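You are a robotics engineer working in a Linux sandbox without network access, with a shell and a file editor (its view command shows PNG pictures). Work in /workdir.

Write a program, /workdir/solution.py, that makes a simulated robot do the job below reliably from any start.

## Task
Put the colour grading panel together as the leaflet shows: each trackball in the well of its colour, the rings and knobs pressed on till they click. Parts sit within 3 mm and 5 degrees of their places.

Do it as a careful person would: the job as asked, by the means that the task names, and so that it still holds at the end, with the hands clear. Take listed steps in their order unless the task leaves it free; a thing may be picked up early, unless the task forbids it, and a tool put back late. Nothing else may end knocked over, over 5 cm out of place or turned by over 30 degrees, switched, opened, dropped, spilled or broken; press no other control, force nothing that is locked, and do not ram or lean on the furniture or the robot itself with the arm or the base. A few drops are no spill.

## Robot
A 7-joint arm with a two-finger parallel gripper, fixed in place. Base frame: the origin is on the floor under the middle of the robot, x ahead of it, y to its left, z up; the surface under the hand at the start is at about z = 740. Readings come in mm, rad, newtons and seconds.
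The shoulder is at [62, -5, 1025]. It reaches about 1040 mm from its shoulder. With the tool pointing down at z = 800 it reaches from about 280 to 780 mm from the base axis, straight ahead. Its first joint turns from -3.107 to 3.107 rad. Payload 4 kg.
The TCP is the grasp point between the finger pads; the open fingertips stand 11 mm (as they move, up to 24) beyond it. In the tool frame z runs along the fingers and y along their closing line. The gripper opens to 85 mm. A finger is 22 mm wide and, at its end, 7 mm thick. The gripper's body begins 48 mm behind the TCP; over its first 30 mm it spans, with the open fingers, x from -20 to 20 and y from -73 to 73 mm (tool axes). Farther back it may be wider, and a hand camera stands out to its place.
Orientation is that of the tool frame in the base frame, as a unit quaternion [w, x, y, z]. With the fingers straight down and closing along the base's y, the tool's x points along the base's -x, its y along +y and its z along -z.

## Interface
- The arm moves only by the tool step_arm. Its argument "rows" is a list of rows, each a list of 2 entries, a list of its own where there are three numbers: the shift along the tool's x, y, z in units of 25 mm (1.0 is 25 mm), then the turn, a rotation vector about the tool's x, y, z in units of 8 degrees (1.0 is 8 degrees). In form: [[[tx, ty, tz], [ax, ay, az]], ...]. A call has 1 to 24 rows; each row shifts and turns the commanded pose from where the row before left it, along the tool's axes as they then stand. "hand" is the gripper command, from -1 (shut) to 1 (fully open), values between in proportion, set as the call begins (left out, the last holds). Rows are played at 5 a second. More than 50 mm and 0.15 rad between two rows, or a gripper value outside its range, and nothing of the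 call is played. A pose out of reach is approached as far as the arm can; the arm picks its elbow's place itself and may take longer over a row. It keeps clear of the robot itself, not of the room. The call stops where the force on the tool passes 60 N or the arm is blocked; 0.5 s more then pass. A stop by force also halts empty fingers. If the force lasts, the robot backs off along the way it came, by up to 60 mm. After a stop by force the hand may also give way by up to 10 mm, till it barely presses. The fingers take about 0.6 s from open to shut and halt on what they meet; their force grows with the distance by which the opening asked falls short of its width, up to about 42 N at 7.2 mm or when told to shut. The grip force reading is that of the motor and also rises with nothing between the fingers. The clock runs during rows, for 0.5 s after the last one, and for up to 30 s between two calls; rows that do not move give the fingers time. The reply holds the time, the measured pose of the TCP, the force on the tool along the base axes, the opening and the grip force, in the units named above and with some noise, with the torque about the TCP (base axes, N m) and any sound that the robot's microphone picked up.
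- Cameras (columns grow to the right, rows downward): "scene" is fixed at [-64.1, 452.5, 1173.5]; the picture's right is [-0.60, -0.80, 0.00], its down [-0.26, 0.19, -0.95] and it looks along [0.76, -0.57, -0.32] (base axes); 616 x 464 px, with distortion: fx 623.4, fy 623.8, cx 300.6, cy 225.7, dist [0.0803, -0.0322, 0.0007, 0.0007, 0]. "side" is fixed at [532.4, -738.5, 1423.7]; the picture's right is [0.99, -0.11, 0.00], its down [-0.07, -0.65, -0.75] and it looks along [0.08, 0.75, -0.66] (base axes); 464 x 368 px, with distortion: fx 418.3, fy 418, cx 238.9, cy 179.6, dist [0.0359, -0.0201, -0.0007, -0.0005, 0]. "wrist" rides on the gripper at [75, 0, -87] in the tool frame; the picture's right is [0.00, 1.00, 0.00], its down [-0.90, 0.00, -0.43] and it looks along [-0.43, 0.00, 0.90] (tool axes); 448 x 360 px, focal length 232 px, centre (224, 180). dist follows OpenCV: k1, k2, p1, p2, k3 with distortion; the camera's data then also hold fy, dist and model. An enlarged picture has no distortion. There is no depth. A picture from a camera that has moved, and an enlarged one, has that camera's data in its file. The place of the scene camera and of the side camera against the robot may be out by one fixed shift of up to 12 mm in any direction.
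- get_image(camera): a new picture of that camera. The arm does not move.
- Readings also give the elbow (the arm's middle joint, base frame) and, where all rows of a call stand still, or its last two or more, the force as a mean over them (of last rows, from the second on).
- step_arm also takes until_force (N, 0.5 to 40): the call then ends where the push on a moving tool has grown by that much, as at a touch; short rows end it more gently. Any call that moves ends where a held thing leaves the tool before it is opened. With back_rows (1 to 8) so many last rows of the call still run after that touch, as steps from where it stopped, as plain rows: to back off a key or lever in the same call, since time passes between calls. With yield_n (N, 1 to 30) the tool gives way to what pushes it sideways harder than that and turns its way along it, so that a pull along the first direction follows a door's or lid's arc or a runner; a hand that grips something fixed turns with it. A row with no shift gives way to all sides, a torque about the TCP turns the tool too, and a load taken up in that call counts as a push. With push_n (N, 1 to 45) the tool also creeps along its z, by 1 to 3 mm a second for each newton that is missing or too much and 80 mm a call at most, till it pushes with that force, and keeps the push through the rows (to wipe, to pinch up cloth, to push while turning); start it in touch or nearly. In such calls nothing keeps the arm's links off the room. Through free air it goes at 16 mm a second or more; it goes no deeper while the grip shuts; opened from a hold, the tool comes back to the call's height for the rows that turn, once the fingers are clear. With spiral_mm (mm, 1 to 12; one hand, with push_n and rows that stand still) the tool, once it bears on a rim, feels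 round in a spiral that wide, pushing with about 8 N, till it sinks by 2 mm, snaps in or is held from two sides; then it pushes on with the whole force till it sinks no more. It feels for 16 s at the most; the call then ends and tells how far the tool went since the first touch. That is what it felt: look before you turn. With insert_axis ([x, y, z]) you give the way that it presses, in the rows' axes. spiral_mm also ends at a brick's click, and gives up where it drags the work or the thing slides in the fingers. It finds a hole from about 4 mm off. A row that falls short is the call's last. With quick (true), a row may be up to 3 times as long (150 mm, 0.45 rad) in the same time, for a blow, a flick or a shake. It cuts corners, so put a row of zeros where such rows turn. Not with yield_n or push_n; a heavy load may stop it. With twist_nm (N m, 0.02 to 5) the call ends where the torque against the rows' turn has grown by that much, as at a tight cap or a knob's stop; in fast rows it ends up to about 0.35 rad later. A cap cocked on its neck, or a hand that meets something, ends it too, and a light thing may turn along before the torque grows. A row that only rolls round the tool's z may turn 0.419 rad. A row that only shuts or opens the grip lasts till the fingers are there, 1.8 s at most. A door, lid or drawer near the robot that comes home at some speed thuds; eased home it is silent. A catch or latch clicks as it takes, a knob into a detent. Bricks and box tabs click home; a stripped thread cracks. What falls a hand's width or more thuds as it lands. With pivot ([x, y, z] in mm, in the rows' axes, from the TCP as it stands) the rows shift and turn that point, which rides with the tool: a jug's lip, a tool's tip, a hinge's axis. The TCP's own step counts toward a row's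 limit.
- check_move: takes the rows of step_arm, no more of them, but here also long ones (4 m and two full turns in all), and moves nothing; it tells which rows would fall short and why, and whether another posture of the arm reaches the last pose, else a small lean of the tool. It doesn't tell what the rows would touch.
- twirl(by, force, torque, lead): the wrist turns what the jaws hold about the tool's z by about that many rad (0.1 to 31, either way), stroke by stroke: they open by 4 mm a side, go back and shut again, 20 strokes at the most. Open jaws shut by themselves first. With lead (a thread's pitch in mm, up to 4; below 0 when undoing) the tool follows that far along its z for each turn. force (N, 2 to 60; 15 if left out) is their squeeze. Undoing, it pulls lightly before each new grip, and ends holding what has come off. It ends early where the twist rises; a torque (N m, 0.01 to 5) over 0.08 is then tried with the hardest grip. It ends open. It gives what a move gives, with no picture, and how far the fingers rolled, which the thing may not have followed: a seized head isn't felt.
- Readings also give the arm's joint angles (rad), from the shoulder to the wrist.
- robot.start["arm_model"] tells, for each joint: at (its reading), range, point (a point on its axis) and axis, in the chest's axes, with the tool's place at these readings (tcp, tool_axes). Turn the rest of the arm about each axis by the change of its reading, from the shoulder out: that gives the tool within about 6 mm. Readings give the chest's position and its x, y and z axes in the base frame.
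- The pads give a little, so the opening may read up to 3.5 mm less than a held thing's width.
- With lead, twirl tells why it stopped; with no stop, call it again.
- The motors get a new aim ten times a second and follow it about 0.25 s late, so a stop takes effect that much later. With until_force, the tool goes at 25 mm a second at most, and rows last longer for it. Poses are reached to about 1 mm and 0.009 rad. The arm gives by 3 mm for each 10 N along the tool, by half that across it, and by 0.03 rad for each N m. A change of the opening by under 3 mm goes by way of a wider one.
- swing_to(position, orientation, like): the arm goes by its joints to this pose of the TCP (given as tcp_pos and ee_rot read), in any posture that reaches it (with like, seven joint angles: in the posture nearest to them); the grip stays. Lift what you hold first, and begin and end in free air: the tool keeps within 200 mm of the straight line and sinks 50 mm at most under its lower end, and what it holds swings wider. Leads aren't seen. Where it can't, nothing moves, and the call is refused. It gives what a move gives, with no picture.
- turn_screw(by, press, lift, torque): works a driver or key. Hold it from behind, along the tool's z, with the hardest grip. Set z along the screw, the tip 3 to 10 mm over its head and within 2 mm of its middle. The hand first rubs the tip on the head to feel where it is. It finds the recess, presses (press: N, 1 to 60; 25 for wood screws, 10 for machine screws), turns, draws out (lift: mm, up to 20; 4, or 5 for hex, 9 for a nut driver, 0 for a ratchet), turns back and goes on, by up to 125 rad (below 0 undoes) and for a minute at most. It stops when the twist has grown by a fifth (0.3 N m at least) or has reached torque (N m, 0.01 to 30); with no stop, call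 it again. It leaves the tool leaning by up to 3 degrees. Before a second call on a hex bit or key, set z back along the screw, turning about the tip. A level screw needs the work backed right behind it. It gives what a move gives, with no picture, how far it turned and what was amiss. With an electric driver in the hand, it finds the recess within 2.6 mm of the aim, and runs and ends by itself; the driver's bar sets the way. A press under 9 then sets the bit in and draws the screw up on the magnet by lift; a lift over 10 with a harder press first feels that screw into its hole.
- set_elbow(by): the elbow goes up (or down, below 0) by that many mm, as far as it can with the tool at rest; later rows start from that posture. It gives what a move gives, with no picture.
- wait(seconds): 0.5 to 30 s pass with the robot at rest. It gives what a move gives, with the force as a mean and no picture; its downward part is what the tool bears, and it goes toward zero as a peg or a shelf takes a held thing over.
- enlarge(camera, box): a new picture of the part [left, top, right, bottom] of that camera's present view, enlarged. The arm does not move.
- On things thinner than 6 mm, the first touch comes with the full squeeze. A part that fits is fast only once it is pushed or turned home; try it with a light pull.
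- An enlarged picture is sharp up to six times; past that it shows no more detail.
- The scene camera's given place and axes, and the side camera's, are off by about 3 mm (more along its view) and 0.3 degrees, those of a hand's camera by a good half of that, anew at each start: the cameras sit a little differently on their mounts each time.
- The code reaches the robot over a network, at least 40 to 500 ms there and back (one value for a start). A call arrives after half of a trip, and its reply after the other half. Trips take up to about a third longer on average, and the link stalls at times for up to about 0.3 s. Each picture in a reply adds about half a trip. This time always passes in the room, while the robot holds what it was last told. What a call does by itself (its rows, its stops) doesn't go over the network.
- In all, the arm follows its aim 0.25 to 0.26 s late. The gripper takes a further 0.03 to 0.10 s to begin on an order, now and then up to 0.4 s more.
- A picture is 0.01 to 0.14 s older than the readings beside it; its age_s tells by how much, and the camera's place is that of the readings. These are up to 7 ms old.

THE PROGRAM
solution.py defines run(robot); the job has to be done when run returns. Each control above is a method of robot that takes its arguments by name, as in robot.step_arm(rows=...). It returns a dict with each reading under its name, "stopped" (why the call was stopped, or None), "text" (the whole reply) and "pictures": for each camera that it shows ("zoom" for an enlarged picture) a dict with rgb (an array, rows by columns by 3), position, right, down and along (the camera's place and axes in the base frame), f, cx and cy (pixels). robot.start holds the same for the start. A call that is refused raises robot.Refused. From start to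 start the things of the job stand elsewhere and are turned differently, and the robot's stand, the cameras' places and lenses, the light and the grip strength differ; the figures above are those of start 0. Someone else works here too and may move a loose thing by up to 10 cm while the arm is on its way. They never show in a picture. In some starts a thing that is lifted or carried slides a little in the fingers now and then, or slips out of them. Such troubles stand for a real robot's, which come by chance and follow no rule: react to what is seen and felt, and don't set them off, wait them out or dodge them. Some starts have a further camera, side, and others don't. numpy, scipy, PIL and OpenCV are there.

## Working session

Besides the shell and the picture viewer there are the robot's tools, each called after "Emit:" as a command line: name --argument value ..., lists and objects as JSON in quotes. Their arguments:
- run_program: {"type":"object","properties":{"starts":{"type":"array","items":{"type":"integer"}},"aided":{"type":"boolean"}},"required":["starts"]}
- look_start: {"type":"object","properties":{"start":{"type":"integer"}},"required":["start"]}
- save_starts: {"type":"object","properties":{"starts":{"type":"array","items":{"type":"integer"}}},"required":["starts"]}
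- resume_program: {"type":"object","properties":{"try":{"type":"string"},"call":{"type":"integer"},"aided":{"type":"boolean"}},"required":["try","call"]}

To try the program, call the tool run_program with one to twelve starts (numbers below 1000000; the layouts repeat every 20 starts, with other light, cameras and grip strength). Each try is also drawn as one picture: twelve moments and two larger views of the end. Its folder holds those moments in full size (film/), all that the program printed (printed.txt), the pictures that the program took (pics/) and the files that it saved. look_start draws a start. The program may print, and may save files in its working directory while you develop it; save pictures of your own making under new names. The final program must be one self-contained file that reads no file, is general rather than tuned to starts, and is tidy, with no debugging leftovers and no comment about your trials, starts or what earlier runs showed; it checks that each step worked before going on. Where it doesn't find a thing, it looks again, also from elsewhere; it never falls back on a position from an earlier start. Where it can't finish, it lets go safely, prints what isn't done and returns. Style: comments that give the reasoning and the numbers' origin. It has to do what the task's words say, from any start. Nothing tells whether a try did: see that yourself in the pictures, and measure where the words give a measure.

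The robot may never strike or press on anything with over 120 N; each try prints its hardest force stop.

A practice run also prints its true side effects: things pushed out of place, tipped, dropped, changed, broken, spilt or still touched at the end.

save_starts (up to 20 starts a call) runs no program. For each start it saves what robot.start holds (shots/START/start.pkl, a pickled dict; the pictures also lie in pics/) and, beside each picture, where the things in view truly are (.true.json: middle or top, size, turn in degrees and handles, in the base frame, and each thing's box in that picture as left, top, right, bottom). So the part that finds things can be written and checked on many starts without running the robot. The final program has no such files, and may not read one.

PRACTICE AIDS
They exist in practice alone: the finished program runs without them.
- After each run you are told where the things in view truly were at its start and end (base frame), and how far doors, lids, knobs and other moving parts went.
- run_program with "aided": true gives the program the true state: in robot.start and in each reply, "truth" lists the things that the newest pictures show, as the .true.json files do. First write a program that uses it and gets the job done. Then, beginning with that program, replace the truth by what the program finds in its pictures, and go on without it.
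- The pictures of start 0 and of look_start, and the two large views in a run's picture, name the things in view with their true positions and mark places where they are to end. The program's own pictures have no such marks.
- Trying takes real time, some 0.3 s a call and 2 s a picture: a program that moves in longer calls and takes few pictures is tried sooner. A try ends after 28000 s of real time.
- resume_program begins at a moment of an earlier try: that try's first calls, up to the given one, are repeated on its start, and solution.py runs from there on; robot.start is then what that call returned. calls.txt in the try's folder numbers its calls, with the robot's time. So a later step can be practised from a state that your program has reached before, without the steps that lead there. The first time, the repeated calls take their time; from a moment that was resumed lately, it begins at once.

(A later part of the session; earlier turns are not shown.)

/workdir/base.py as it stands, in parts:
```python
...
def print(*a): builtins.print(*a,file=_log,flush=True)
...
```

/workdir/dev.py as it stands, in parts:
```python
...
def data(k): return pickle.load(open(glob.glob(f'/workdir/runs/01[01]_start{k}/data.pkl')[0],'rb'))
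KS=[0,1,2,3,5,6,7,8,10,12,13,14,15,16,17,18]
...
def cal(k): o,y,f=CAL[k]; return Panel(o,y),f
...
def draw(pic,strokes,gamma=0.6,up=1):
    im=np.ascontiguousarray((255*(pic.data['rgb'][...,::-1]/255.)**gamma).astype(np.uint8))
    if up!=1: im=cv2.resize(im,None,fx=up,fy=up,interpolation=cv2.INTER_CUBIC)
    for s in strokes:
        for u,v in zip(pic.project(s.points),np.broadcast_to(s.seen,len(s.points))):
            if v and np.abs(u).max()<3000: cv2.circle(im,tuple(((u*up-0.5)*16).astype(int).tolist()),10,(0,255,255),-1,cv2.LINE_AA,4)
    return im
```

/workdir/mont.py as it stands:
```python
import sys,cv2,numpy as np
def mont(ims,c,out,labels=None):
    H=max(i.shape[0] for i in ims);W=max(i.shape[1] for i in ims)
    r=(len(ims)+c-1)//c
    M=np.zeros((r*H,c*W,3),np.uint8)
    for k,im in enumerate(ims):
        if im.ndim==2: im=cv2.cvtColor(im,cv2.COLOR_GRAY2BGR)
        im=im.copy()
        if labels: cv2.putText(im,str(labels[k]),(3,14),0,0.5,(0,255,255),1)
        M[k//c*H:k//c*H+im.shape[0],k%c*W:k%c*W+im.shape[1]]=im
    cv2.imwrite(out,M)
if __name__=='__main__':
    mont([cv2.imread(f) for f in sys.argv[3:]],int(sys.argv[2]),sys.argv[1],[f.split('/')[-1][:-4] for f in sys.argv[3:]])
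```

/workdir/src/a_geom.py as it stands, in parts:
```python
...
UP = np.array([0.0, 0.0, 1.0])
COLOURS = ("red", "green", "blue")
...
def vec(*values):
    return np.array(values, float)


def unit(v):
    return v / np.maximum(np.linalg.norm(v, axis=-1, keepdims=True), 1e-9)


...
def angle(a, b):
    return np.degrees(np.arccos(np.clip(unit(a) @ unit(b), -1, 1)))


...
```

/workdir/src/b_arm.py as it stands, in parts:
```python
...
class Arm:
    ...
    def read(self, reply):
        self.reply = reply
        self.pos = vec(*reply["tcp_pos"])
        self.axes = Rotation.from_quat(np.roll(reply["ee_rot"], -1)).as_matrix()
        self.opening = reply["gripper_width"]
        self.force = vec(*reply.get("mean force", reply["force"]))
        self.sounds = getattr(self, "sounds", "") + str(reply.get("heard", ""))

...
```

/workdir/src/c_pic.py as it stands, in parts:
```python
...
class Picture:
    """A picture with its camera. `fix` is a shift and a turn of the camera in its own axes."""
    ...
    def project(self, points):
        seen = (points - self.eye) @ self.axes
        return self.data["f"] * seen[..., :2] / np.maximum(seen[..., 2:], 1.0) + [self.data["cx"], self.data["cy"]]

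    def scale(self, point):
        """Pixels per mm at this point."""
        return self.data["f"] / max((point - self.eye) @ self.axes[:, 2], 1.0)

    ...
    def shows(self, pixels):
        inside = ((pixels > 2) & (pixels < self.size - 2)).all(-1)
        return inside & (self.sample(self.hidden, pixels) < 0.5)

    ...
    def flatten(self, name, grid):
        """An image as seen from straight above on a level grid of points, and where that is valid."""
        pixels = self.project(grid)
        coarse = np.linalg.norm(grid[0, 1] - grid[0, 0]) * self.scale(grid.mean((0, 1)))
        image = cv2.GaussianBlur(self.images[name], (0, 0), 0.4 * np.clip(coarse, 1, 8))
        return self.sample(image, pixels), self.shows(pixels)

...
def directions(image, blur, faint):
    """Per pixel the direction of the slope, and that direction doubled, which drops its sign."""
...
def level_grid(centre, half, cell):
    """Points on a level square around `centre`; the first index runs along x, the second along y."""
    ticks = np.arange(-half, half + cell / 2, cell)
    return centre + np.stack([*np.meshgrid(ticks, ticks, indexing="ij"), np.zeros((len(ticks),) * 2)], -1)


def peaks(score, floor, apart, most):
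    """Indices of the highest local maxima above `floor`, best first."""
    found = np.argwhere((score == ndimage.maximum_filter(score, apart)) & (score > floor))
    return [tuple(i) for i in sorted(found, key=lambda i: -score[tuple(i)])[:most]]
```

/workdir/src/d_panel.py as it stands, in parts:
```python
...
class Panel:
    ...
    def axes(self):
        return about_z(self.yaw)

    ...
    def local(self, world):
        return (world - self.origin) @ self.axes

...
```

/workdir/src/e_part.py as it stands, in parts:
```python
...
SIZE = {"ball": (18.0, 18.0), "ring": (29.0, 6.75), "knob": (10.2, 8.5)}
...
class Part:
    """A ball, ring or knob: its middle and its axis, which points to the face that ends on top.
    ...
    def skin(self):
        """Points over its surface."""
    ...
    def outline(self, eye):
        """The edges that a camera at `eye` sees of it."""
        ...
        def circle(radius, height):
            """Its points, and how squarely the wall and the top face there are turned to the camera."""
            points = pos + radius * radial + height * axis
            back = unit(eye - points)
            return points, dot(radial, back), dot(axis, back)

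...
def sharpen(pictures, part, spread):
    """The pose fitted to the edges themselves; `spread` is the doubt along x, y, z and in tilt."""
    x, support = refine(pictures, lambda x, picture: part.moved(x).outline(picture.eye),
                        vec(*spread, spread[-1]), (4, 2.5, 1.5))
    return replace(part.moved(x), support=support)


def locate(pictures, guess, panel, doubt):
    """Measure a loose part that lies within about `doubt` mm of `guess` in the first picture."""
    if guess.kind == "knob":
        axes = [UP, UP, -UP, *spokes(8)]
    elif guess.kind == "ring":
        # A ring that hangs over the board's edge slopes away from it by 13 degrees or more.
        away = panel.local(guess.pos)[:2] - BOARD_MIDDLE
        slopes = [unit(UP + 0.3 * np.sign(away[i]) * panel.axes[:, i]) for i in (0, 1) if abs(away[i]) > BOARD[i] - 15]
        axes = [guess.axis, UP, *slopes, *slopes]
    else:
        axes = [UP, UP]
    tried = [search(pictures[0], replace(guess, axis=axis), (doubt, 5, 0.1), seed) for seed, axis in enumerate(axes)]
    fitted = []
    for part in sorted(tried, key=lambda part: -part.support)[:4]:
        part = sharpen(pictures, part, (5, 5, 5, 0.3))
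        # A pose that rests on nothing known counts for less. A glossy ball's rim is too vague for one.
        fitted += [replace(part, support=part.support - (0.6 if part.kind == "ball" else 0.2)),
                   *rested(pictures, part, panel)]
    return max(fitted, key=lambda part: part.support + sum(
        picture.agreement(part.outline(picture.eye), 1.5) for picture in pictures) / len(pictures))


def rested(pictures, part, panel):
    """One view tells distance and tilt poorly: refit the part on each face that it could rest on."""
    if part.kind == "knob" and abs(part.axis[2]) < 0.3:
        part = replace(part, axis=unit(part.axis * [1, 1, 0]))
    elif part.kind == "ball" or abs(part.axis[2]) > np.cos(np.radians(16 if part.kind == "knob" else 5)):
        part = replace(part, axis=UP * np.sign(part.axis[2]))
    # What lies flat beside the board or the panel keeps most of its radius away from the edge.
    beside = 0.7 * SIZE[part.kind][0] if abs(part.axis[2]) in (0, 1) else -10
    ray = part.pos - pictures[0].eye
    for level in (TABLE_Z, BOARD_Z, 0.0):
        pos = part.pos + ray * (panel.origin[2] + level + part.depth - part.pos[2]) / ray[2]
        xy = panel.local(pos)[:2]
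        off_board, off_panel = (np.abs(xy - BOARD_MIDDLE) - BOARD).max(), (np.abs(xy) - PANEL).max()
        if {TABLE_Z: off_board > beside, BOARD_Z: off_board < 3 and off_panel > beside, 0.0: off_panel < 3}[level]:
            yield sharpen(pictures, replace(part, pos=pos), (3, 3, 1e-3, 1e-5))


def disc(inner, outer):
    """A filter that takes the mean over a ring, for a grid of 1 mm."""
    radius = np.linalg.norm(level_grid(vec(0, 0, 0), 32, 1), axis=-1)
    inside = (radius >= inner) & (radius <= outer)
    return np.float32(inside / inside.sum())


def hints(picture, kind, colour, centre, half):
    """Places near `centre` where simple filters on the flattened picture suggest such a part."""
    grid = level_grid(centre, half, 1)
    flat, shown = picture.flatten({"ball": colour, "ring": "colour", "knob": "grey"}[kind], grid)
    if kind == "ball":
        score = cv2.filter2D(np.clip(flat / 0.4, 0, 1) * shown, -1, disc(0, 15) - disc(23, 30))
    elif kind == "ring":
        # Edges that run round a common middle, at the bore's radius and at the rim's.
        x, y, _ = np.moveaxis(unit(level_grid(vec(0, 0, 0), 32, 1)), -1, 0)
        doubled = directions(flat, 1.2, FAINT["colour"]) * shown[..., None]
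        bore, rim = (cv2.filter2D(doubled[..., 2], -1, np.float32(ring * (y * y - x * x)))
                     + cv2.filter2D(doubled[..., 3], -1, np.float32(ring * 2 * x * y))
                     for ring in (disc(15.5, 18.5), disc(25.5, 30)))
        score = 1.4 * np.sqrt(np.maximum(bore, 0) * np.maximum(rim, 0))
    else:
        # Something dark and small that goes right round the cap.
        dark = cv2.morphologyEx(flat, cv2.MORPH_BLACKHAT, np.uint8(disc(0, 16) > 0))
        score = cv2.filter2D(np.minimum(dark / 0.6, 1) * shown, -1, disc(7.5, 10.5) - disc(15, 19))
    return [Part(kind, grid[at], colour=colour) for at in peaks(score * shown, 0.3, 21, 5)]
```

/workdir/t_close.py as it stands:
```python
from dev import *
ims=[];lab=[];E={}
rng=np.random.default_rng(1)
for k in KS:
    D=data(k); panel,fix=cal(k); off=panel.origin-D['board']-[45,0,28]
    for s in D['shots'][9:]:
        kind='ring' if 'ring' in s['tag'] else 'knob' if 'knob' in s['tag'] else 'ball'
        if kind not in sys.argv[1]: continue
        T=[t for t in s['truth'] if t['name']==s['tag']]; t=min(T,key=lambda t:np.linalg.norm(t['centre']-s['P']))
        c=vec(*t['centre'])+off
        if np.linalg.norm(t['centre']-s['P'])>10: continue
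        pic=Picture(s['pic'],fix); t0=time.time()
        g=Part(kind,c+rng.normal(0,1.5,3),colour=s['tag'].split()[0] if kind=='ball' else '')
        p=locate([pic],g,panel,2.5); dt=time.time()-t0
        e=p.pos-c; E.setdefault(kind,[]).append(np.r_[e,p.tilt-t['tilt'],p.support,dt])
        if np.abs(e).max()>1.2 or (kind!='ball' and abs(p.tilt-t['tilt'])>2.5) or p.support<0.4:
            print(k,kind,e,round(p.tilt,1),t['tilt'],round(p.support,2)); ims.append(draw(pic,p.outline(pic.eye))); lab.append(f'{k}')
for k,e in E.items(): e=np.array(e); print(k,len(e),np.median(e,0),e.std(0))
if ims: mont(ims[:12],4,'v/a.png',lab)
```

```bash
cd /workdir && python - <<'E'
s=open('src/e_part.py').read()
s=s.replace("return [Part(kind, grid[at], colour=colour) for at in peaks(score * shown, 0.3, 21, 5)]","return [Part(kind, grid[at], colour=colour, support=score[at]) for at in peaks(score * shown, 0.2, 21, 5)]")
open('src/e_part.py','w').write(s)
E
cat > t_hint.py <<'E'
from dev import *
ims=[];lab=[]
for k in KS:
    D=data(k); panel,fix=cal(k); off=panel.origin-D['board']-[45,0,28]
    T=[t for t in D['shots'][9:]]
    pics=[(Picture(s['pic'],fix),s['P']) for s in D['shots'][:6]]
    line=f'{k}: '
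    for kind,col in [('ball',c) for c in COLOURS]+[('ring',''),('knob','')]:
        H=[]
        for p,P in pics:
            for h in hints(p,kind,col,vec(P[0],P[1],panel.origin[2]-18),190):
                if kind=='knob' and (np.abs(panel.local(h.pos)[:2])<PANEL).all(): continue
                H.append((h,p))
        H.sort(key=lambda h:-h[0].support); K=[]
        for h,p in H:
            if all(np.linalg.norm(h.pos-q.pos)>15 for q,_ in K): K.append((h,p))
        tr=[vec(*s['P'])+off for s in T if (col+' trackball'==s['tag'] if kind=='ball' else kind in s['tag'])]
        good=[];bad=[]
        for h,p in K:
            d=min(np.linalg.norm((h.pos-c)[:2]) for c in tr)
            if d<12: good.append(f'{h.support:.2f}'+(f'({d:.0f})' if d>4 else ''))
            else:
                bad.append(f'{h.support:.2f}')
                if h.support>0.45:
                    u=p.project(h.pos).astype(int); im=np.pad(p.data['rgb'][...,::-1],((60,60),(60,60),(0,0))); ims.append(im[u[1]:u[1]+120,u[0]:u[0]+120].copy()); lab.append(f'{k}{kind[0]}{h.support:.2f}')
        line+=f"{col[:1]}{kind[0].upper()} "+' '.join(good)+(' MISS' if len(good)<len(tr) else '')+' | '+' '.join(bad[:2])+' ;; '
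    print(line)
if ims: mont(ims[:60],12,'v/a.png',lab)
E
python t_hint.py
```

```text
0: rB 0.97 | 0.33 0.31 ;; gB 0.92 | 0.23 ;; bB 0.94 | 0.31 0.23 ;; R 1.31 1.12 1.11 | 0.92 0.91 ;; K 0.88(5) 0.58 0.50 0.40 | 0.51 0.46 ;; 
1: rB 0.99 | 0.32 0.25 ;; gB 0.96 | 0.24 ;; bB 0.85 | 0.30 ;; R 1.29 1.28 1.27 | 0.88 0.84 ;; K 0.87 0.83 0.78 0.67 | 0.71 0.55 ;; 
2: rB 0.90 | 0.35 0.30 ;; gB 0.96 |  ;; bB 0.98 | 0.29 0.25 ;; R 1.30 1.28 0.95 | 0.83 0.82 ;; K 0.68 0.66 0.60 0.56 | 0.59 0.57 ;; 
3: rB 0.99 | 0.34 0.33 ;; gB 0.96 |  ;; bB 0.90 | 0.32 ;; R 1.33 1.25 0.72 | 0.97 0.89 ;; K 0.88 0.76 0.57 0.42 | 0.68 0.61 ;; 
5: rB 0.99 | 0.39 0.34 ;; gB 0.97 |  ;; bB 0.87 | 0.31 ;; R 1.34 0.94 0.85 | 0.85 0.83 ;; K 0.74 0.63 0.57 0.50 | 0.55 0.53 ;; 
6: rB 0.99 | 0.36 0.32 ;; gB 0.96 | 0.22 ;; bB 0.99 | 0.29 ;; R 1.29 1.27 1.15 | 0.84 0.84 ;; K 0.79 0.79(6) 0.70 0.68 | 0.53 0.52 ;; 
7: rB 0.95 | 0.34 0.32 ;; gB 0.95 |  ;; bB 0.96 | 0.31 ;; R 1.32 1.01 0.87 | 0.93 0.81 ;; K 0.76 0.61 0.58 0.47 | 0.54 0.52 ;; 
8: rB 0.98 | 0.33 0.33 ;; gB 0.93 | 0.21 ;; bB 0.94 | 0.31 0.23 ;; R 1.33 1.11 1.05 | 0.96 0.89 ;; K 0.66(6) 0.65 0.57 0.56 | 0.53 0.46 ;; 
10: rB 0.97 | 0.34 0.34 ;; gB 0.95 |  ;; bB 0.98 | 0.31 ;; R 1.30 0.94 0.83 | 0.86 0.79 ;; K 0.92 0.80 0.54 0.54 | 0.55 0.50 ;; 
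12: rB 0.98 | 0.32 0.31 ;; gB 0.95 |  ;; bB 0.98 | 0.31 ;; R 1.29 1.28 0.91 | 0.98 0.80 ;; K 0.62 0.60 0.58 0.46 | 0.56 0.56 ;; 
13: rB 0.98 | 0.32 0.24 ;; gB 0.95 | 0.23 ;; bB 0.91 | 0.30 ;; R 1.29 1.24 1.02 | 0.91 0.87 ;; K 0.94 0.85 0.68 0.64 | 0.56 0.52 ;; 
14: rB 0.99(6) | 0.35 0.31 ;; gB 0.89 | 0.23 0.22 ;; bB 0.84 | 0.34 0.25 ;; R 1.16 0.98 0.86 | 0.87 0.84 ;; K 0.73(4) 0.58 0.55 MISS | 0.87 0.61 ;; 
15: rB 0.99 | 0.39 0.34 ;; gB 0.94 |  ;; bB 0.95 | 0.32 ;; R 1.31 1.30 0.98 | 0.89 0.82 ;; K 0.90(4) 0.63 0.53 0.46 | 0.55 0.48 ;; 
16: rB 0.98 | 0.32 0.31 ;; gB 0.94 | 0.22 ;; bB 0.85 | 0.31 ;; R 1.31 1.14 0.82(6) | 0.88 0.86 ;; K 0.75 0.67 0.66 0.65 | 0.55 0.45 ;; 
17: rB 0.96 | 0.32 0.26 ;; gB 0.94 |  ;; bB 0.86 | 0.31 ;; R 1.32 0.89 0.85(7) | 0.93 0.88 ;; K 0.93(8) 0.77(8) 0.74 MISS | 0.58 0.44 ;; 
18: rB 0.98 | 0.33 0.32 ;; gB 0.95 |  ;; bB 0.89 | 0.30 ;; R 1.30 1.29 1.23 | 0.94 0.82 ;; K 0.78 0.67 0.65 0.64 | 0.52 0.47 ;; 
```

View /workdir/v/a.png

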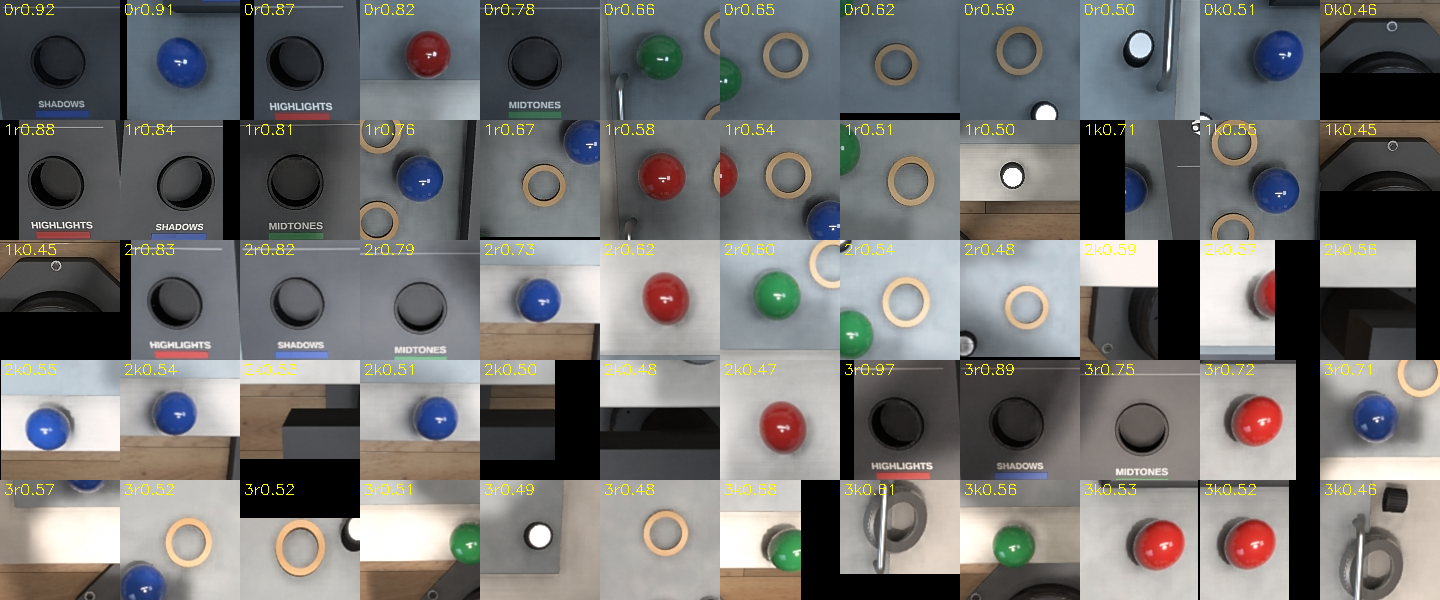

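```bash
cd /workdir && python - <<'E'
s=open('src/e_part.py').read()
s=s.replace('''    return max(fitted, key=lambda part: part.support + sum(
        picture.agreement(part.outline(picture.eye), 1.5) for picture in pictures) / len(pictures))
''','''    for part in fitted:
        agreement = np.mean([picture.agreement(part.outline(picture.eye), 1.5) for picture in pictures])
        part.support = (part.support + agreement) / 2
    return max(fitted, key=lambda part: part.support)
''')
s+='''

def recognise(pictures, panel, kind, colour, others):
    """The parts of one kind that these pictures show, best first. `others` are parts already known."""
    candidates = []
    for picture, level in itertools.product(pictures, (BOARD_Z, 0.0)):
        height, ahead = panel.origin[2] + level + 10, picture.axes[:, 2]
        rays = [picture.axes @ vec(u - picture.data["cx"], v - picture.data["cy"], picture.data["f"])
                for u, v in itertools.product((0, picture.size[0]), (0, picture.size[1]))]
        corners = np.array([picture.eye + ray * (picture.eye[2] - height) / max(-ray[2], 0.5 * np.linalg.norm(ray))
                            for ray in rays])
        middle = vec(*(corners.min(0) + corners.max(0))[:2] / 2, height)
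        for hint in hints(picture, kind, colour, middle, np.round(np.ptp(corners[:, :2], axis=0).max() / 2)):
            xy = panel.local(hint.pos)[:2]
            if (np.abs(xy) < PANEL).all() == (level == 0):
                candidates.append((hint, picture))
    found, tried = [], []
    for hint, picture in sorted(candidates, key=lambda candidate: -candidate[0].support):
        taken = any(np.linalg.norm((hint.pos - part.pos)[:2]) < max(SIZE[part.kind][0], 16) + 2 for part in others + tried)
        if taken or hint.support < HINTED[kind]:
            continue
        tried.append(hint)
        views = [picture] + [other for other in pictures if other is not picture
                             and other.shows(other.project(hint.skin())).all()]
        found.append(locate(views[:3], hint, panel, 3.5))
    return sorted(found, key=lambda part: -part.support)


HINTED = {"ball": 0.6, "ring": 0.55, "knob": 0.33}
'''
open('src/e_part.py','w').write(s)
E
cat > t_find.py <<'E'
from dev import *
from multiprocessing import Pool
cv2.setNumThreads(1)
def go(k):
    ims=[]
    D=data(k); panel,fix=cal(k); off=panel.origin-D['board']-[45,0,28]
    T=[t for t in D['shots'][9:]]
    pics=[Picture(s['pic'],fix) for s in D['shots'][:6]]
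    line=f'{k}: '; known=[]; t0=time.time()
    for kind,col,n in [('ball',c,1) for c in COLOURS]+[('ring','',3),('knob','',4)]:
        F=recognise(pics,panel,kind,col,known); known+=F[:n]
        tr=[vec(*t['centre'])+off for s in D['shots'][:6] for t in s['truth'] if (col+' trackball'==t['name'] if kind=='ball' else kind in t['name'])]
        good=[];bad=[]
        for h in F:
            d=min(np.linalg.norm((h.pos-c)) for c in tr)
            if d<13: good.append(f'{h.support:.2f}'+(f'({d:.0f})' if d>2.5 else ''))
            else: bad.append(f'{h.support:.2f}')
            if (d>=13 and h.support>0.5) or 2.5<d<13:
                p=max(pics,key=lambda p:-np.linalg.norm(p.project(h.pos)-p.size/2))
                u=np.clip(p.project(h.pos),0,p.size-1).astype(int)*2; im=np.pad(draw(p,h.outline(p.eye),up=2),((80,80),(80,80),(0,0))); ims.append((im[u[1]:u[1]+160,u[0]:u[0]+160].copy(),f'{k}{kind[0]}{h.support:.2f} d{d:.0f}'))
        line+=f"{col[:1]}{kind[0].upper()} "+' '.join(good)+(' MISS' if len(good)<n else '')+' | '+' '.join(bad[:2])+' ;; '
    print(line,round(time.time()-t0),flush=True); return ims
ims=sum(Pool(2).map(go,KS,1),[])
if ims: mont([i for i,_ in ims[:50]],10,'v/a.png',[l for _,l in ims])
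E
OMP_NUM_THREADS=1 python t_find.py
```

```text
1: rB 0.76 |  ;; gB 0.78 |  ;; bB 0.80 |  ;; R 0.90(3) 0.88(5) 0.87(4) | 0.43 0.40 ;; K 0.99 0.99 0.99 0.98 | 0.66 0.59 ;;  83
0: rB 0.81 |  ;; gB 0.74 |  ;; bB 0.72 |  ;; R 0.88 0.84(5) 0.77 | 0.46 0.45 ;; K 0.98 0.97 0.96 0.91 | 0.68 0.63 ;;  88
2: rB  MISS | 0.70 ;; gB 0.74 |  ;; bB 0.67 |  ;; R 0.88(4) 0.85(4) 0.84 | 0.47 0.39 ;; K 0.98 0.98 0.97 0.96 | 0.62 0.61 ;;  62
3: rB 0.70 |  ;; gB 0.68 |  ;; bB 0.69(3) |  ;; R 0.84(4) 0.83(3) 0.66 | 0.50 0.41 ;; K 0.99 0.97 0.95 0.88 | 0.61 0.58 ;;  63
5: rB 0.69 |  ;; gB 0.51 |  ;; bB 0.79 |  ;; R 0.85(3) 0.75 0.72 | 0.37 0.35 ;; K 0.97 0.97 0.94 0.92 | 0.63 0.59 ;;  58
6: rB 0.77(4) |  ;; gB 0.81 |  ;; bB 0.78 |  ;; R 0.87 0.86 0.81 | 0.44 0.43 ;; K 0.99 0.99 0.98 0.98 | 0.64 0.61 ;;  72
7: rB 0.69 |  ;; gB 0.71 |  ;; bB 0.72 |  ;; R 0.88 0.86 0.78 | 0.51 0.44 ;; K 0.98 0.97 0.97 0.96 | 0.70 0.69 ;;  66
8: rB 0.77 |  ;; gB 0.68 |  ;; bB 0.70 |  ;; R 0.88 0.86 0.77 | 0.51 0.43 ;; K 0.97 0.96 0.92 0.90 | 0.65 0.59 ;;  68
10: rB 0.72 |  ;; gB 0.69 |  ;; bB 0.72 |  ;; R 0.85(5) 0.84 0.81 | 0.39 0.39 ;; K 0.95 0.94 0.93 0.87 | 0.59 0.59 ;;  61
12: rB 0.78 |  ;; gB 0.65 |  ;; bB 0.80 |  ;; R 0.86 0.85 0.83 | 0.43 0.43 ;; K 0.98 0.98 0.90(11) MISS | 0.59 0.58 ;;  59
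13: rB 0.69 |  ;; gB 0.75 |  ;; bB 0.46(5) |  ;; R 0.90 0.87 0.86 | 0.48 0.47 ;; K 1.00 0.99 0.97 0.94 | 0.69 0.67 ;;  55
14: rB 0.70 |  ;; gB  MISS | 0.68 ;; bB 0.69 |  ;; R 0.85 0.78 0.70(3) | 0.50 0.40 ;; K 0.81 0.78 MISS | 0.85 0.59 ;;  54
15: rB 0.69 |  ;; gB  MISS | 0.65 ;; bB 0.65 |  ;; R 0.86 0.79(5) 0.77(5) | 0.44 0.37 ;; K 0.88 0.83 0.77 MISS | 0.83 0.62 ;;  51
16: rB 0.77 |  ;; gB 0.72 |  ;; bB 0.77 |  ;; R 0.85(6) 0.79 0.70(9) | 0.53 0.43 ;; K 0.97 0.97 0.96 0.95 | 0.63 0.62 ;;  60
17: rB 0.73 |  ;; gB 0.70 |  ;; bB 0.77 |  ;; R 0.84(3) 0.81 0.74 | 0.54 0.38 ;; K 0.98 0.93 0.93 MISS | 0.66 0.60 ;;  45
18: rB 0.75 |  ;; gB 0.83 |  ;; bB 0.78 |  ;; R 0.91(3) 0.89(3) 0.85 | 0.47 0.42 ;; K 0.99 0.98 0.98 0.97 | 0.68 0.67 ;;  37
```

View /workdir/v/a.png

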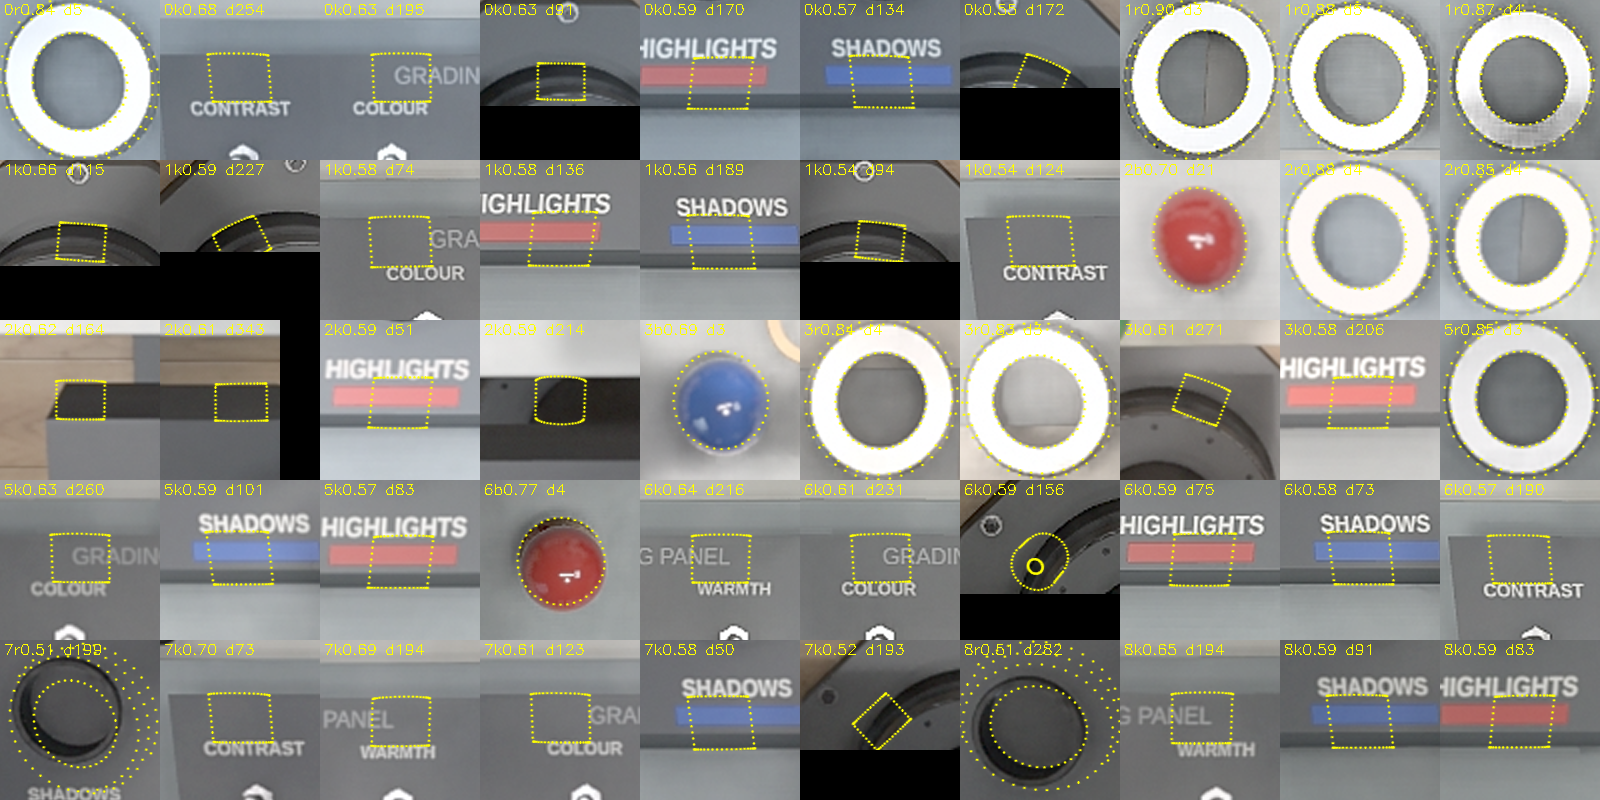

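```bash
cd /workdir && cat > t_dbg.py <<'E'
from dev import *
ims=[];lab=[]
for k,kind,col in [(2,'ball','red'),(14,'ball','green'),(15,'ball','green'),(12,'knob',''),(14,'knob',''),(15,'knob',''),(17,'knob','')]:
    D=data(k); panel,fix=cal(k); off=panel.origin-D['board']-[45,0,28]
    pics=[Picture(s['pic'],fix) for s in D['shots'][:6]]
    tr={tuple(t['centre']) for s in D['shots'][:6] for t in s['truth'] if (col+' trackball'==t['name'] if kind=='ball' else kind in t['name'])}
    F=recognise(pics,panel,kind,col,[])
    for c in tr:
        c=vec(*c)+off; d=min(F,key=lambda h:np.linalg.norm(h.pos-c))
        if np.linalg.norm(d.pos-c)>5:
            print(k,kind,panel.local(c),panel.local(d.pos),d.support,d.axis)
            p=max(pics,key=lambda p:-np.linalg.norm(p.project(c)-p.size/2)); im=draw(p,d.outline(p.eye)); cv2.circle(im,tuple(p.project(c).astype(int).tolist()),30,(0,0,255),1); ims.append(im); lab.append(k)
mont(ims,4,'v/a.png',lab)
E
python t_dbg.py
```

```text
2 ball [133.    52.99 -21.  ] [136.93  55.82 -41.26] 0.6959499876511028 [-0.19  0.18  0.96]
14 ball [ 27.23 299.98 -10.  ] [ 24.75 304.14 -34.78] 0.6800116568710968 [-0.11  0.17  0.98]
15 ball [-215.01  -19.88  -21.  ] [-218.16  -20.67  -38.86] 0.6541840396332153 [-0.43 -0.13  0.89]
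12 knob [ 31.11 202.98 -19.  ] [ 31.62 203.99  -7.78] 0.8984058308810143 [-0.01  0.01  1.  ]
12 knob [-163.86  263.09  -19.  ] [-33.66 263.89 -17.8 ] 0.3153992988392933 [0.67 0.74 0.  ]
14 knob [-172.02  -25.87  -19.  ] [-74.96 -94.05  -6.51] 0.5879790830222317 [ 0.98 -0.    0.21]
14 knob [-212.83  229.16  -30.  ] [-209.46  229.13   -6.03] 0.8515943817437469 [0.13 0.01 0.99]
15 knob [ 92.14 240.95 -19.  ] [ 90.66 240.39  -4.33] 0.8326451699652362 [-0.08 -0.02  1.  ]
17 knob [-164.08  237.95  -19.  ] [-78.28 253.09 -17.8 ] 0.37137276878519165 [-0.98  0.2  -0.  ]
```

View /workdir/v/a.png

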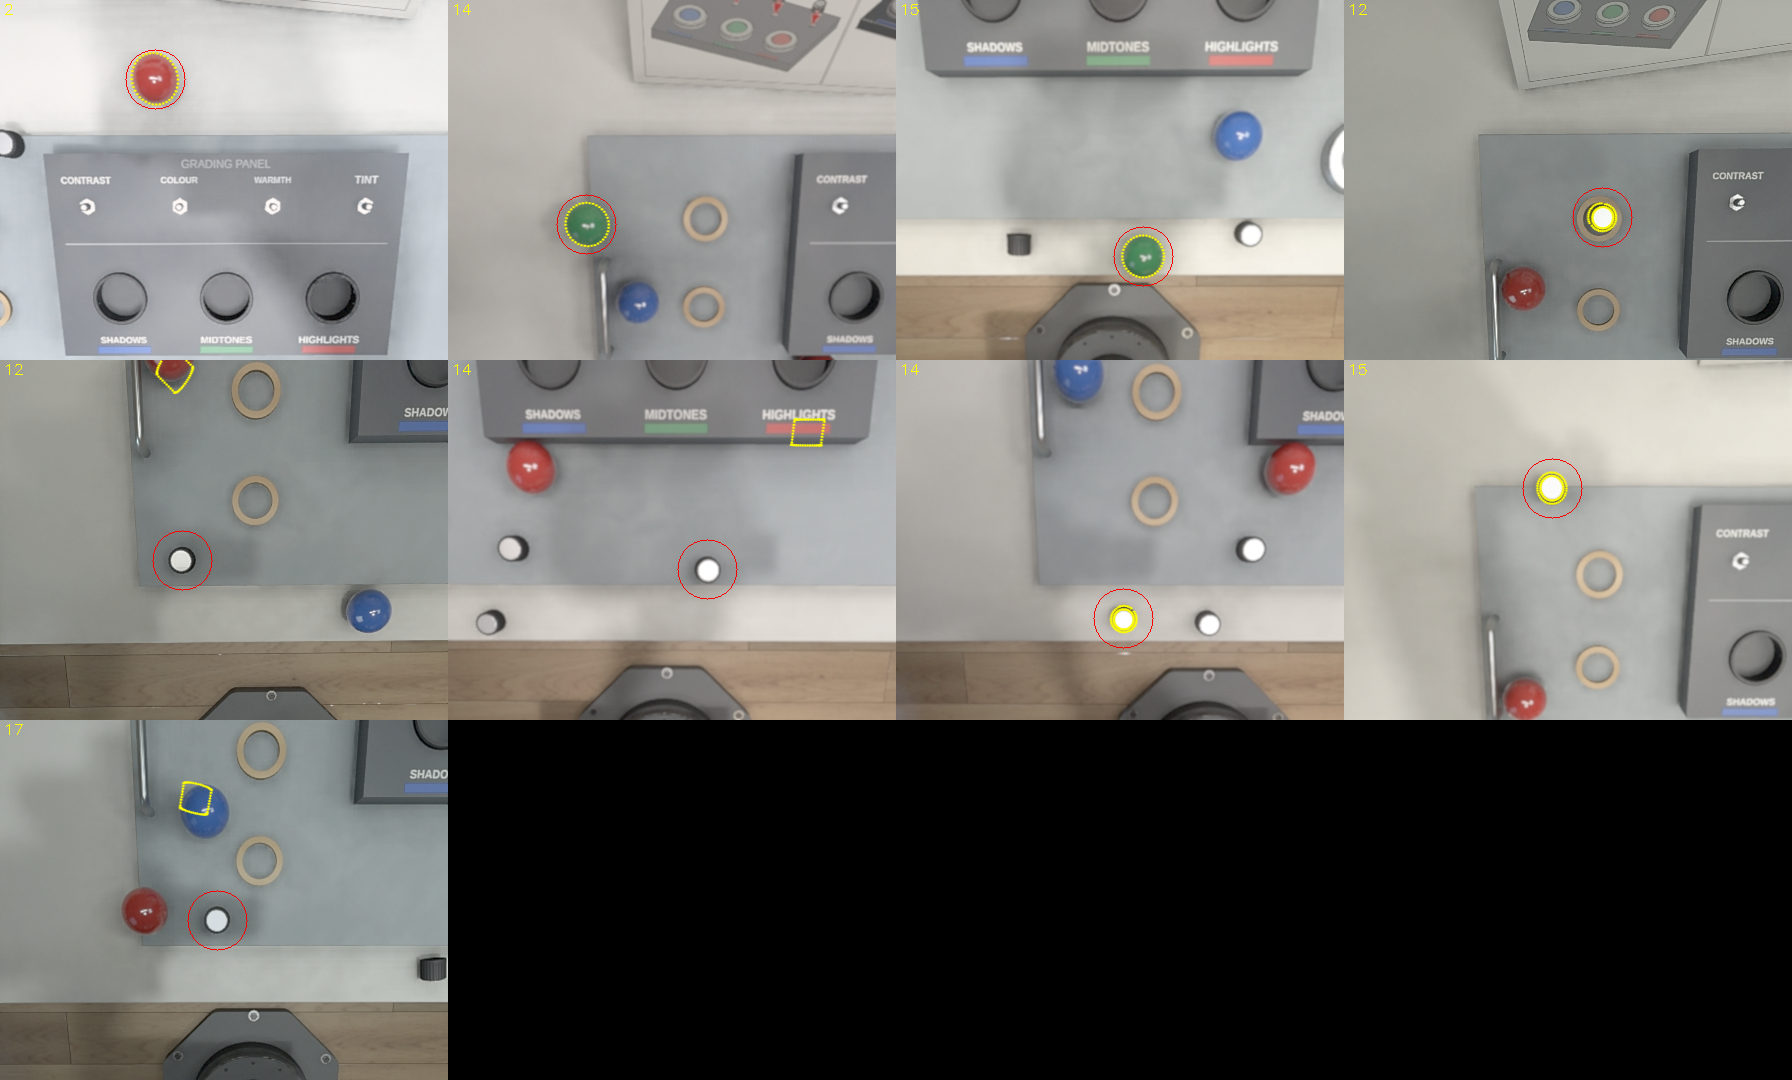

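```bash
cd /workdir && python - <<'E'
s=open('src/e_part.py').read()
s=s.replace('''        # A pose that rests on nothing known counts for less. A glossy ball's rim is too vague for one.
        fitted += [replace(part, support=part.support - (0.6 if part.kind == "ball" else 0.2)),
                   *rested(pictures, part, panel)]
''','''        # A pose that rests on nothing known needs a close view, and a sharper rim than a glossy ball's.
        close = pictures[0].scale(part.pos) > 2.5 and part.kind != "ball"
        fitted += [replace(part, support=part.support - (0.2 if close else 1)), *rested(pictures, part, panel)]
''')
a=s.index('def hints(')
s=s[:a]+'''def hints(picture, kind, colour, height):
    """Places at this height where simple filters on the flattened picture suggest such a part."""
    rays = unit(np.array([picture.axes @ vec(u - picture.data["cx"], v - picture.data["cy"], picture.data["f"])
                          for u, v in itertools.product((0, picture.size[0]), (0, picture.size[1]))]))
    corners = (picture.eye + rays * (picture.eye[2] - height) / np.maximum(-rays[:, 2:], 0.5))[:, :2]
    grid = level_grid(vec(*(corners.min(0) + corners.max(0)) / 2, height), np.ptp(corners, axis=0).max() // 2, 1)
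    flat, shown = picture.flatten({"ball": colour, "ring": "colour", "knob": "grey"}[kind], grid)
    x, y, _ = np.moveaxis(unit(level_grid(vec(0, 0, 0), 32, 1)), -1, 0)

    def mean(image, weights):
        return cv2.filter2D(np.float32(image * shown), -1, np.float32(weights))

    if kind == "ball":
        score = mean(np.clip(flat / 0.4, 0, 1), disc(0, 15) - disc(23, 30))
    elif kind == "ring":
        # Edges that run round a common middle, at the bore's radius and at the rim's.
        _, _, cos2, sin2 = np.moveaxis(directions(flat, 1.2, FAINT["colour"]), -1, 0)
        bore, rim = (mean(cos2, band * (y * y - x * x)) + mean(sin2, band * 2 * x * y)
                     for band in (disc(15.5, 18.5), disc(25.5, 30)))
        score = 1.3 * np.sqrt(np.maximum(bore, 0) * np.maximum(rim, 0))
    else:
        # Something small and dark, with the picture getting lighter all round it.
        dark = cv2.morphologyEx(flat, cv2.MORPH_BLACKHAT, np.uint8(disc(0, 16) > 0))
        gy, gx, _, _ = np.moveaxis(directions(flat, 1.0, FAINT["grey"]), -1, 0)
        lighter = mean(gx, disc(10, 13) * x) + mean(gy, disc(10, 13) * y)
        score = np.sqrt(np.maximum(lighter, 0) * np.maximum(mean(np.minimum(dark / 0.4, 1), disc(8, 10.5)), 0))
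    return [Part(kind, grid[at], colour=colour, support=score[at]) for at in peaks(score * shown, 0.5, 21, 8)]


# The support from which a fit counts as that part. Wells, print and the robot's base reach less.
CONVINCING = {"ball": 0.3, "ring": 0.56, "knob": 0.72}


def recognise(pictures, panel, kind, colour, most, others, level=BOARD_Z):
    """Up to `most` such parts in these pictures, on the panel (level 0) or round it, besides `others`."""
    candidates = [(hint, picture) for picture in pictures
                  for hint in hints(picture, kind, colour, panel.origin[2] + level + 10)
                  if (np.abs(panel.local(hint.pos)[:2]) < PANEL).all() == (level == 0)]
    found, tried = [], []
    for hint, picture in sorted(candidates, key=lambda candidate: -candidate[0].support):
        if len(found) == most or len(tried) == most + 6:
            break
        if any(np.linalg.norm((hint.pos - part.pos)[:2]) < 17 for part in others + found + tried):
            continue
        tried.append(hint)
        views = [picture] + [other for other in pictures if other is not picture
                             and other.shows(other.project(hint.skin())).all()]
        part = locate(views[:3], hint, panel, 3.5)
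        if part.support > CONVINCING[kind]:
            found.append(part)
    return found
'''
open('src/e_part.py','w').write(s)
E
sed -i 's/F=recognise(pics,panel,kind,col,known)/F=recognise(pics,panel,kind,col,n,known)/' t_find.py; OMP_NUM_THREADS=1 python t_find.py
```

```text
1: rB 0.76 |  ;; gB 0.78 |  ;; bB 0.80 |  ;; R 0.88(5) 0.90(3) 0.87(4) |  ;; K 0.99 0.99 0.99 0.98 |  ;;  10
0: rB 0.81 |  ;; gB 0.74 |  ;; bB 0.72 |  ;; R 0.84(5) 0.77 0.88 |  ;; K 0.98 0.97 0.96 0.91 |  ;;  11
2: rB 0.67 |  ;; gB 0.74 |  ;; bB 0.67 |  ;; R 0.88(4) 0.85(4) 0.84 |  ;; K 0.97 0.98 0.98 0.96 |  ;;  15
3: rB 0.70 |  ;; gB 0.68 |  ;; bB 0.69(3) |  ;; R 0.84(4) 0.83(3) 0.66 |  ;; K 0.97 0.99 0.95 MISS |  ;;  18
5: rB 0.69 |  ;; gB 0.51 |  ;; bB 0.79 |  ;; R 0.85(3) 0.75 0.72 |  ;; K 0.97 0.92 0.97 0.94 |  ;;  13
6: rB 0.77(4) |  ;; gB 0.81 |  ;; bB 0.78 |  ;; R 0.86 0.87 0.81 |  ;; K 0.98 0.98 0.99 0.99 |  ;;  11
7: rB 0.69 |  ;; gB 0.71 |  ;; bB 0.72 |  ;; R 0.88 0.86 0.78 |  ;; K 0.98 0.97 0.96 0.97 |  ;;  11
8: rB 0.77 |  ;; gB 0.68 |  ;; bB 0.70 |  ;; R 0.86 0.77 0.88 |  ;; K 0.92 0.96 0.98 0.97 |  ;;  10
10: rB 0.72 |  ;; gB 0.69 |  ;; bB 0.72 |  ;; R 0.85(5) 0.81 0.84 |  ;; K 0.94 0.95 0.95 0.93 |  ;;  11
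12: rB 0.78 |  ;; gB 0.65 |  ;; bB 0.80 |  ;; R 0.83 0.86 0.85 |  ;; K 0.96 0.98 0.84 0.98 |  ;;  10
13: rB 0.69 |  ;; gB 0.75 |  ;; bB 0.46(5) |  ;; R 0.90 0.86 0.87 |  ;; K 0.99 0.94 0.97 1.00 |  ;;  10
14: rB 0.70 |  ;; gB 0.68 |  ;; bB 0.69 |  ;; R 0.78 0.85 0.70(3) |  ;; K 0.81 0.82 0.77 MISS |  ;;  19
15: rB 0.69 |  ;; gB 0.65 |  ;; bB 0.65 |  ;; R 0.79(5) 0.77(5) 0.86 |  ;; K 0.83 0.88 0.78 0.77 |  ;;  11
16: rB 0.77 |  ;; gB 0.72 |  ;; bB 0.77 |  ;; R 0.85(6) 0.70(9) 0.79 |  ;; K 0.96 0.97 0.97 0.95 |  ;;  11
17: rB 0.73 |  ;; gB 0.70 |  ;; bB 0.77 |  ;; R 0.84(3) 0.81 0.74 |  ;; K 0.93 0.98 0.99 0.88 |  ;;  11
18: rB 0.75 |  ;; gB 0.83 |  ;; bB 0.78 |  ;; R 0.91(3) 0.85 0.89(3) |  ;; K 0.98 0.98 0.97 0.99 |  ;;  11
```

```bash
cd /workdir && python - <<'E'
s=open('src/e_part.py').read()
a=s.index('def rested('); b=s.index('def disc(')
s=s[:a]+'''def rested(pictures, part, panel):
    """One view tells distance and tilt poorly: refit the part on each face that it could rest on."""
    flat = unit(part.axis * [1, 1, 0]) if part.kind == "knob" and abs(part.axis[2]) < 0.7 else UP * np.sign(part.axis[2])
    poses = [replace(part, axis=flat)] + [part] * int(part.kind != "ball" and angle(part.axis, flat) > 6)
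    ray = part.pos - pictures[0].eye
    for pose, level in itertools.product(poses, (TABLE_Z, BOARD_Z, 0.0)):
        pos = part.pos + ray * (panel.origin[2] + level + pose.depth - part.pos[2]) / ray[2]
        xy = panel.local(pos)[:2]
        off_board, off_panel = (np.abs(xy - BOARD_MIDDLE) - BOARD).max(), (np.abs(xy) - PANEL).max()
        # What lies flat beside the board or the panel keeps most of its radius away from the edge.
        radius, tilted = SIZE[part.kind][0], pose is part
        beside = -10 if tilted else 0.7 * radius
        if {TABLE_Z: off_board > beside, BOARD_Z: off_board < 3 and off_panel > beside, 0.0: off_panel < 3}[level]:
            fitted = sharpen(pictures, replace(pose, pos=pos), (3, 3, 1e-3, 1e-5))
            # A tilt is unlikely unless the board's edge props the part up.
            fitted.support -= 0.2 * (tilted and not (level == TABLE_Z and off_board < radius))
            yield fitted


'''+s[b:]
s=s.replace('''        if len(found) == most or len(tried) == most + 6:''','''        if sum(part.support > CONVINCING[kind] + 0.1 for part in found) == most or len(tried) == most + 6:''')
s=s.replace('''            found.append(part)
    return found
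''','''            found.append(part)
    return sorted(found, key=lambda part: -part.support)[:most]
''').replace('"knob": 0.72}','"knob": 0.68}')
open('src/e_part.py','w').write(s)
E
sed -i "s/for k,kind,col in .*/for k,kind,col in [(3,'knob',''),(14,'knob',''),(16,'ring',''),(13,'ball','blue')]:/; s/kind,col,\[\])/kind,col,4,[])/; s/>5:/>3:/" t_dbg.py; python t_dbg.py;  OMP_NUM_THREADS=1 python t_find.py | grep -E "MISS|\(" ; python t_close.py ring,knob; python t_dbg.py >/dev/null
```

```text
3 knob [-35.91 165.02 -19.  ] [112.85  36.07 -30.5 ] 0.9873215499250783 [-0. -0.  1.]
13 ball [ -3.93 169.   -10.  ] [ -1.77 164.2  -10.  ] 0.46031223379079755 [0. 0. 1.]
2: rB 0.67 |  ;; gB 0.74 |  ;; bB 0.67 |  ;; R 0.84 0.84(5) 0.83 |  ;; K 0.98 0.98 0.97 0.96 |  ;;  16
3: rB 0.70 |  ;; gB 0.68 |  ;; bB 0.69(3) |  ;; R 0.82 0.80 0.66 |  ;; K 0.99 0.97 0.95 MISS |  ;;  21
6: rB 0.77(4) |  ;; gB 0.81 |  ;; bB 0.78 |  ;; R 0.87 0.86 0.81 |  ;; K 0.99 0.99 0.98 0.98 |  ;;  12
13: rB 0.69 |  ;; gB 0.75 |  ;; bB 0.46(5) |  ;; R 0.90 0.87 0.86 |  ;; K 1.00 0.99 0.97 0.94 |  ;;  10
14: rB 0.70 |  ;; gB 0.68 |  ;; bB 0.69 |  ;; R 0.85 0.78 0.70(3) |  ;; K 0.82 0.81 0.77 0.69 |  ;;  20
18: rB 0.75 |  ;; gB 0.83 |  ;; bB 0.78 |  ;; R 0.88 0.85 0.85(8) |  ;; K 0.99 0.98 0.98 0.97 |  ;;  11
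3 ring [ 0.63 -1.34  1.52] 20.1 22 0.7
6 knob [ 3.48 -1.32  6.82] 91.1 90 0.76
10 knob [ 0.3  -0.11  1.47] 89.9 89 0.86
13 knob [-0.23 -0.03 -0.51] 93.2 90 0.7
18 knob [ 0.01  0.29 -1.53] 1.6 0 0.82
knob 64 [-0.03 -0.   -0.5   0.    0.91  1.32] [0.49 0.27 0.96 0.48 0.07 0.06]
ring 48 [ 0.01 -0.04 -0.25  0.    0.78  0.58] [0.28 0.29 0.38 0.55 0.05 0.14]
```

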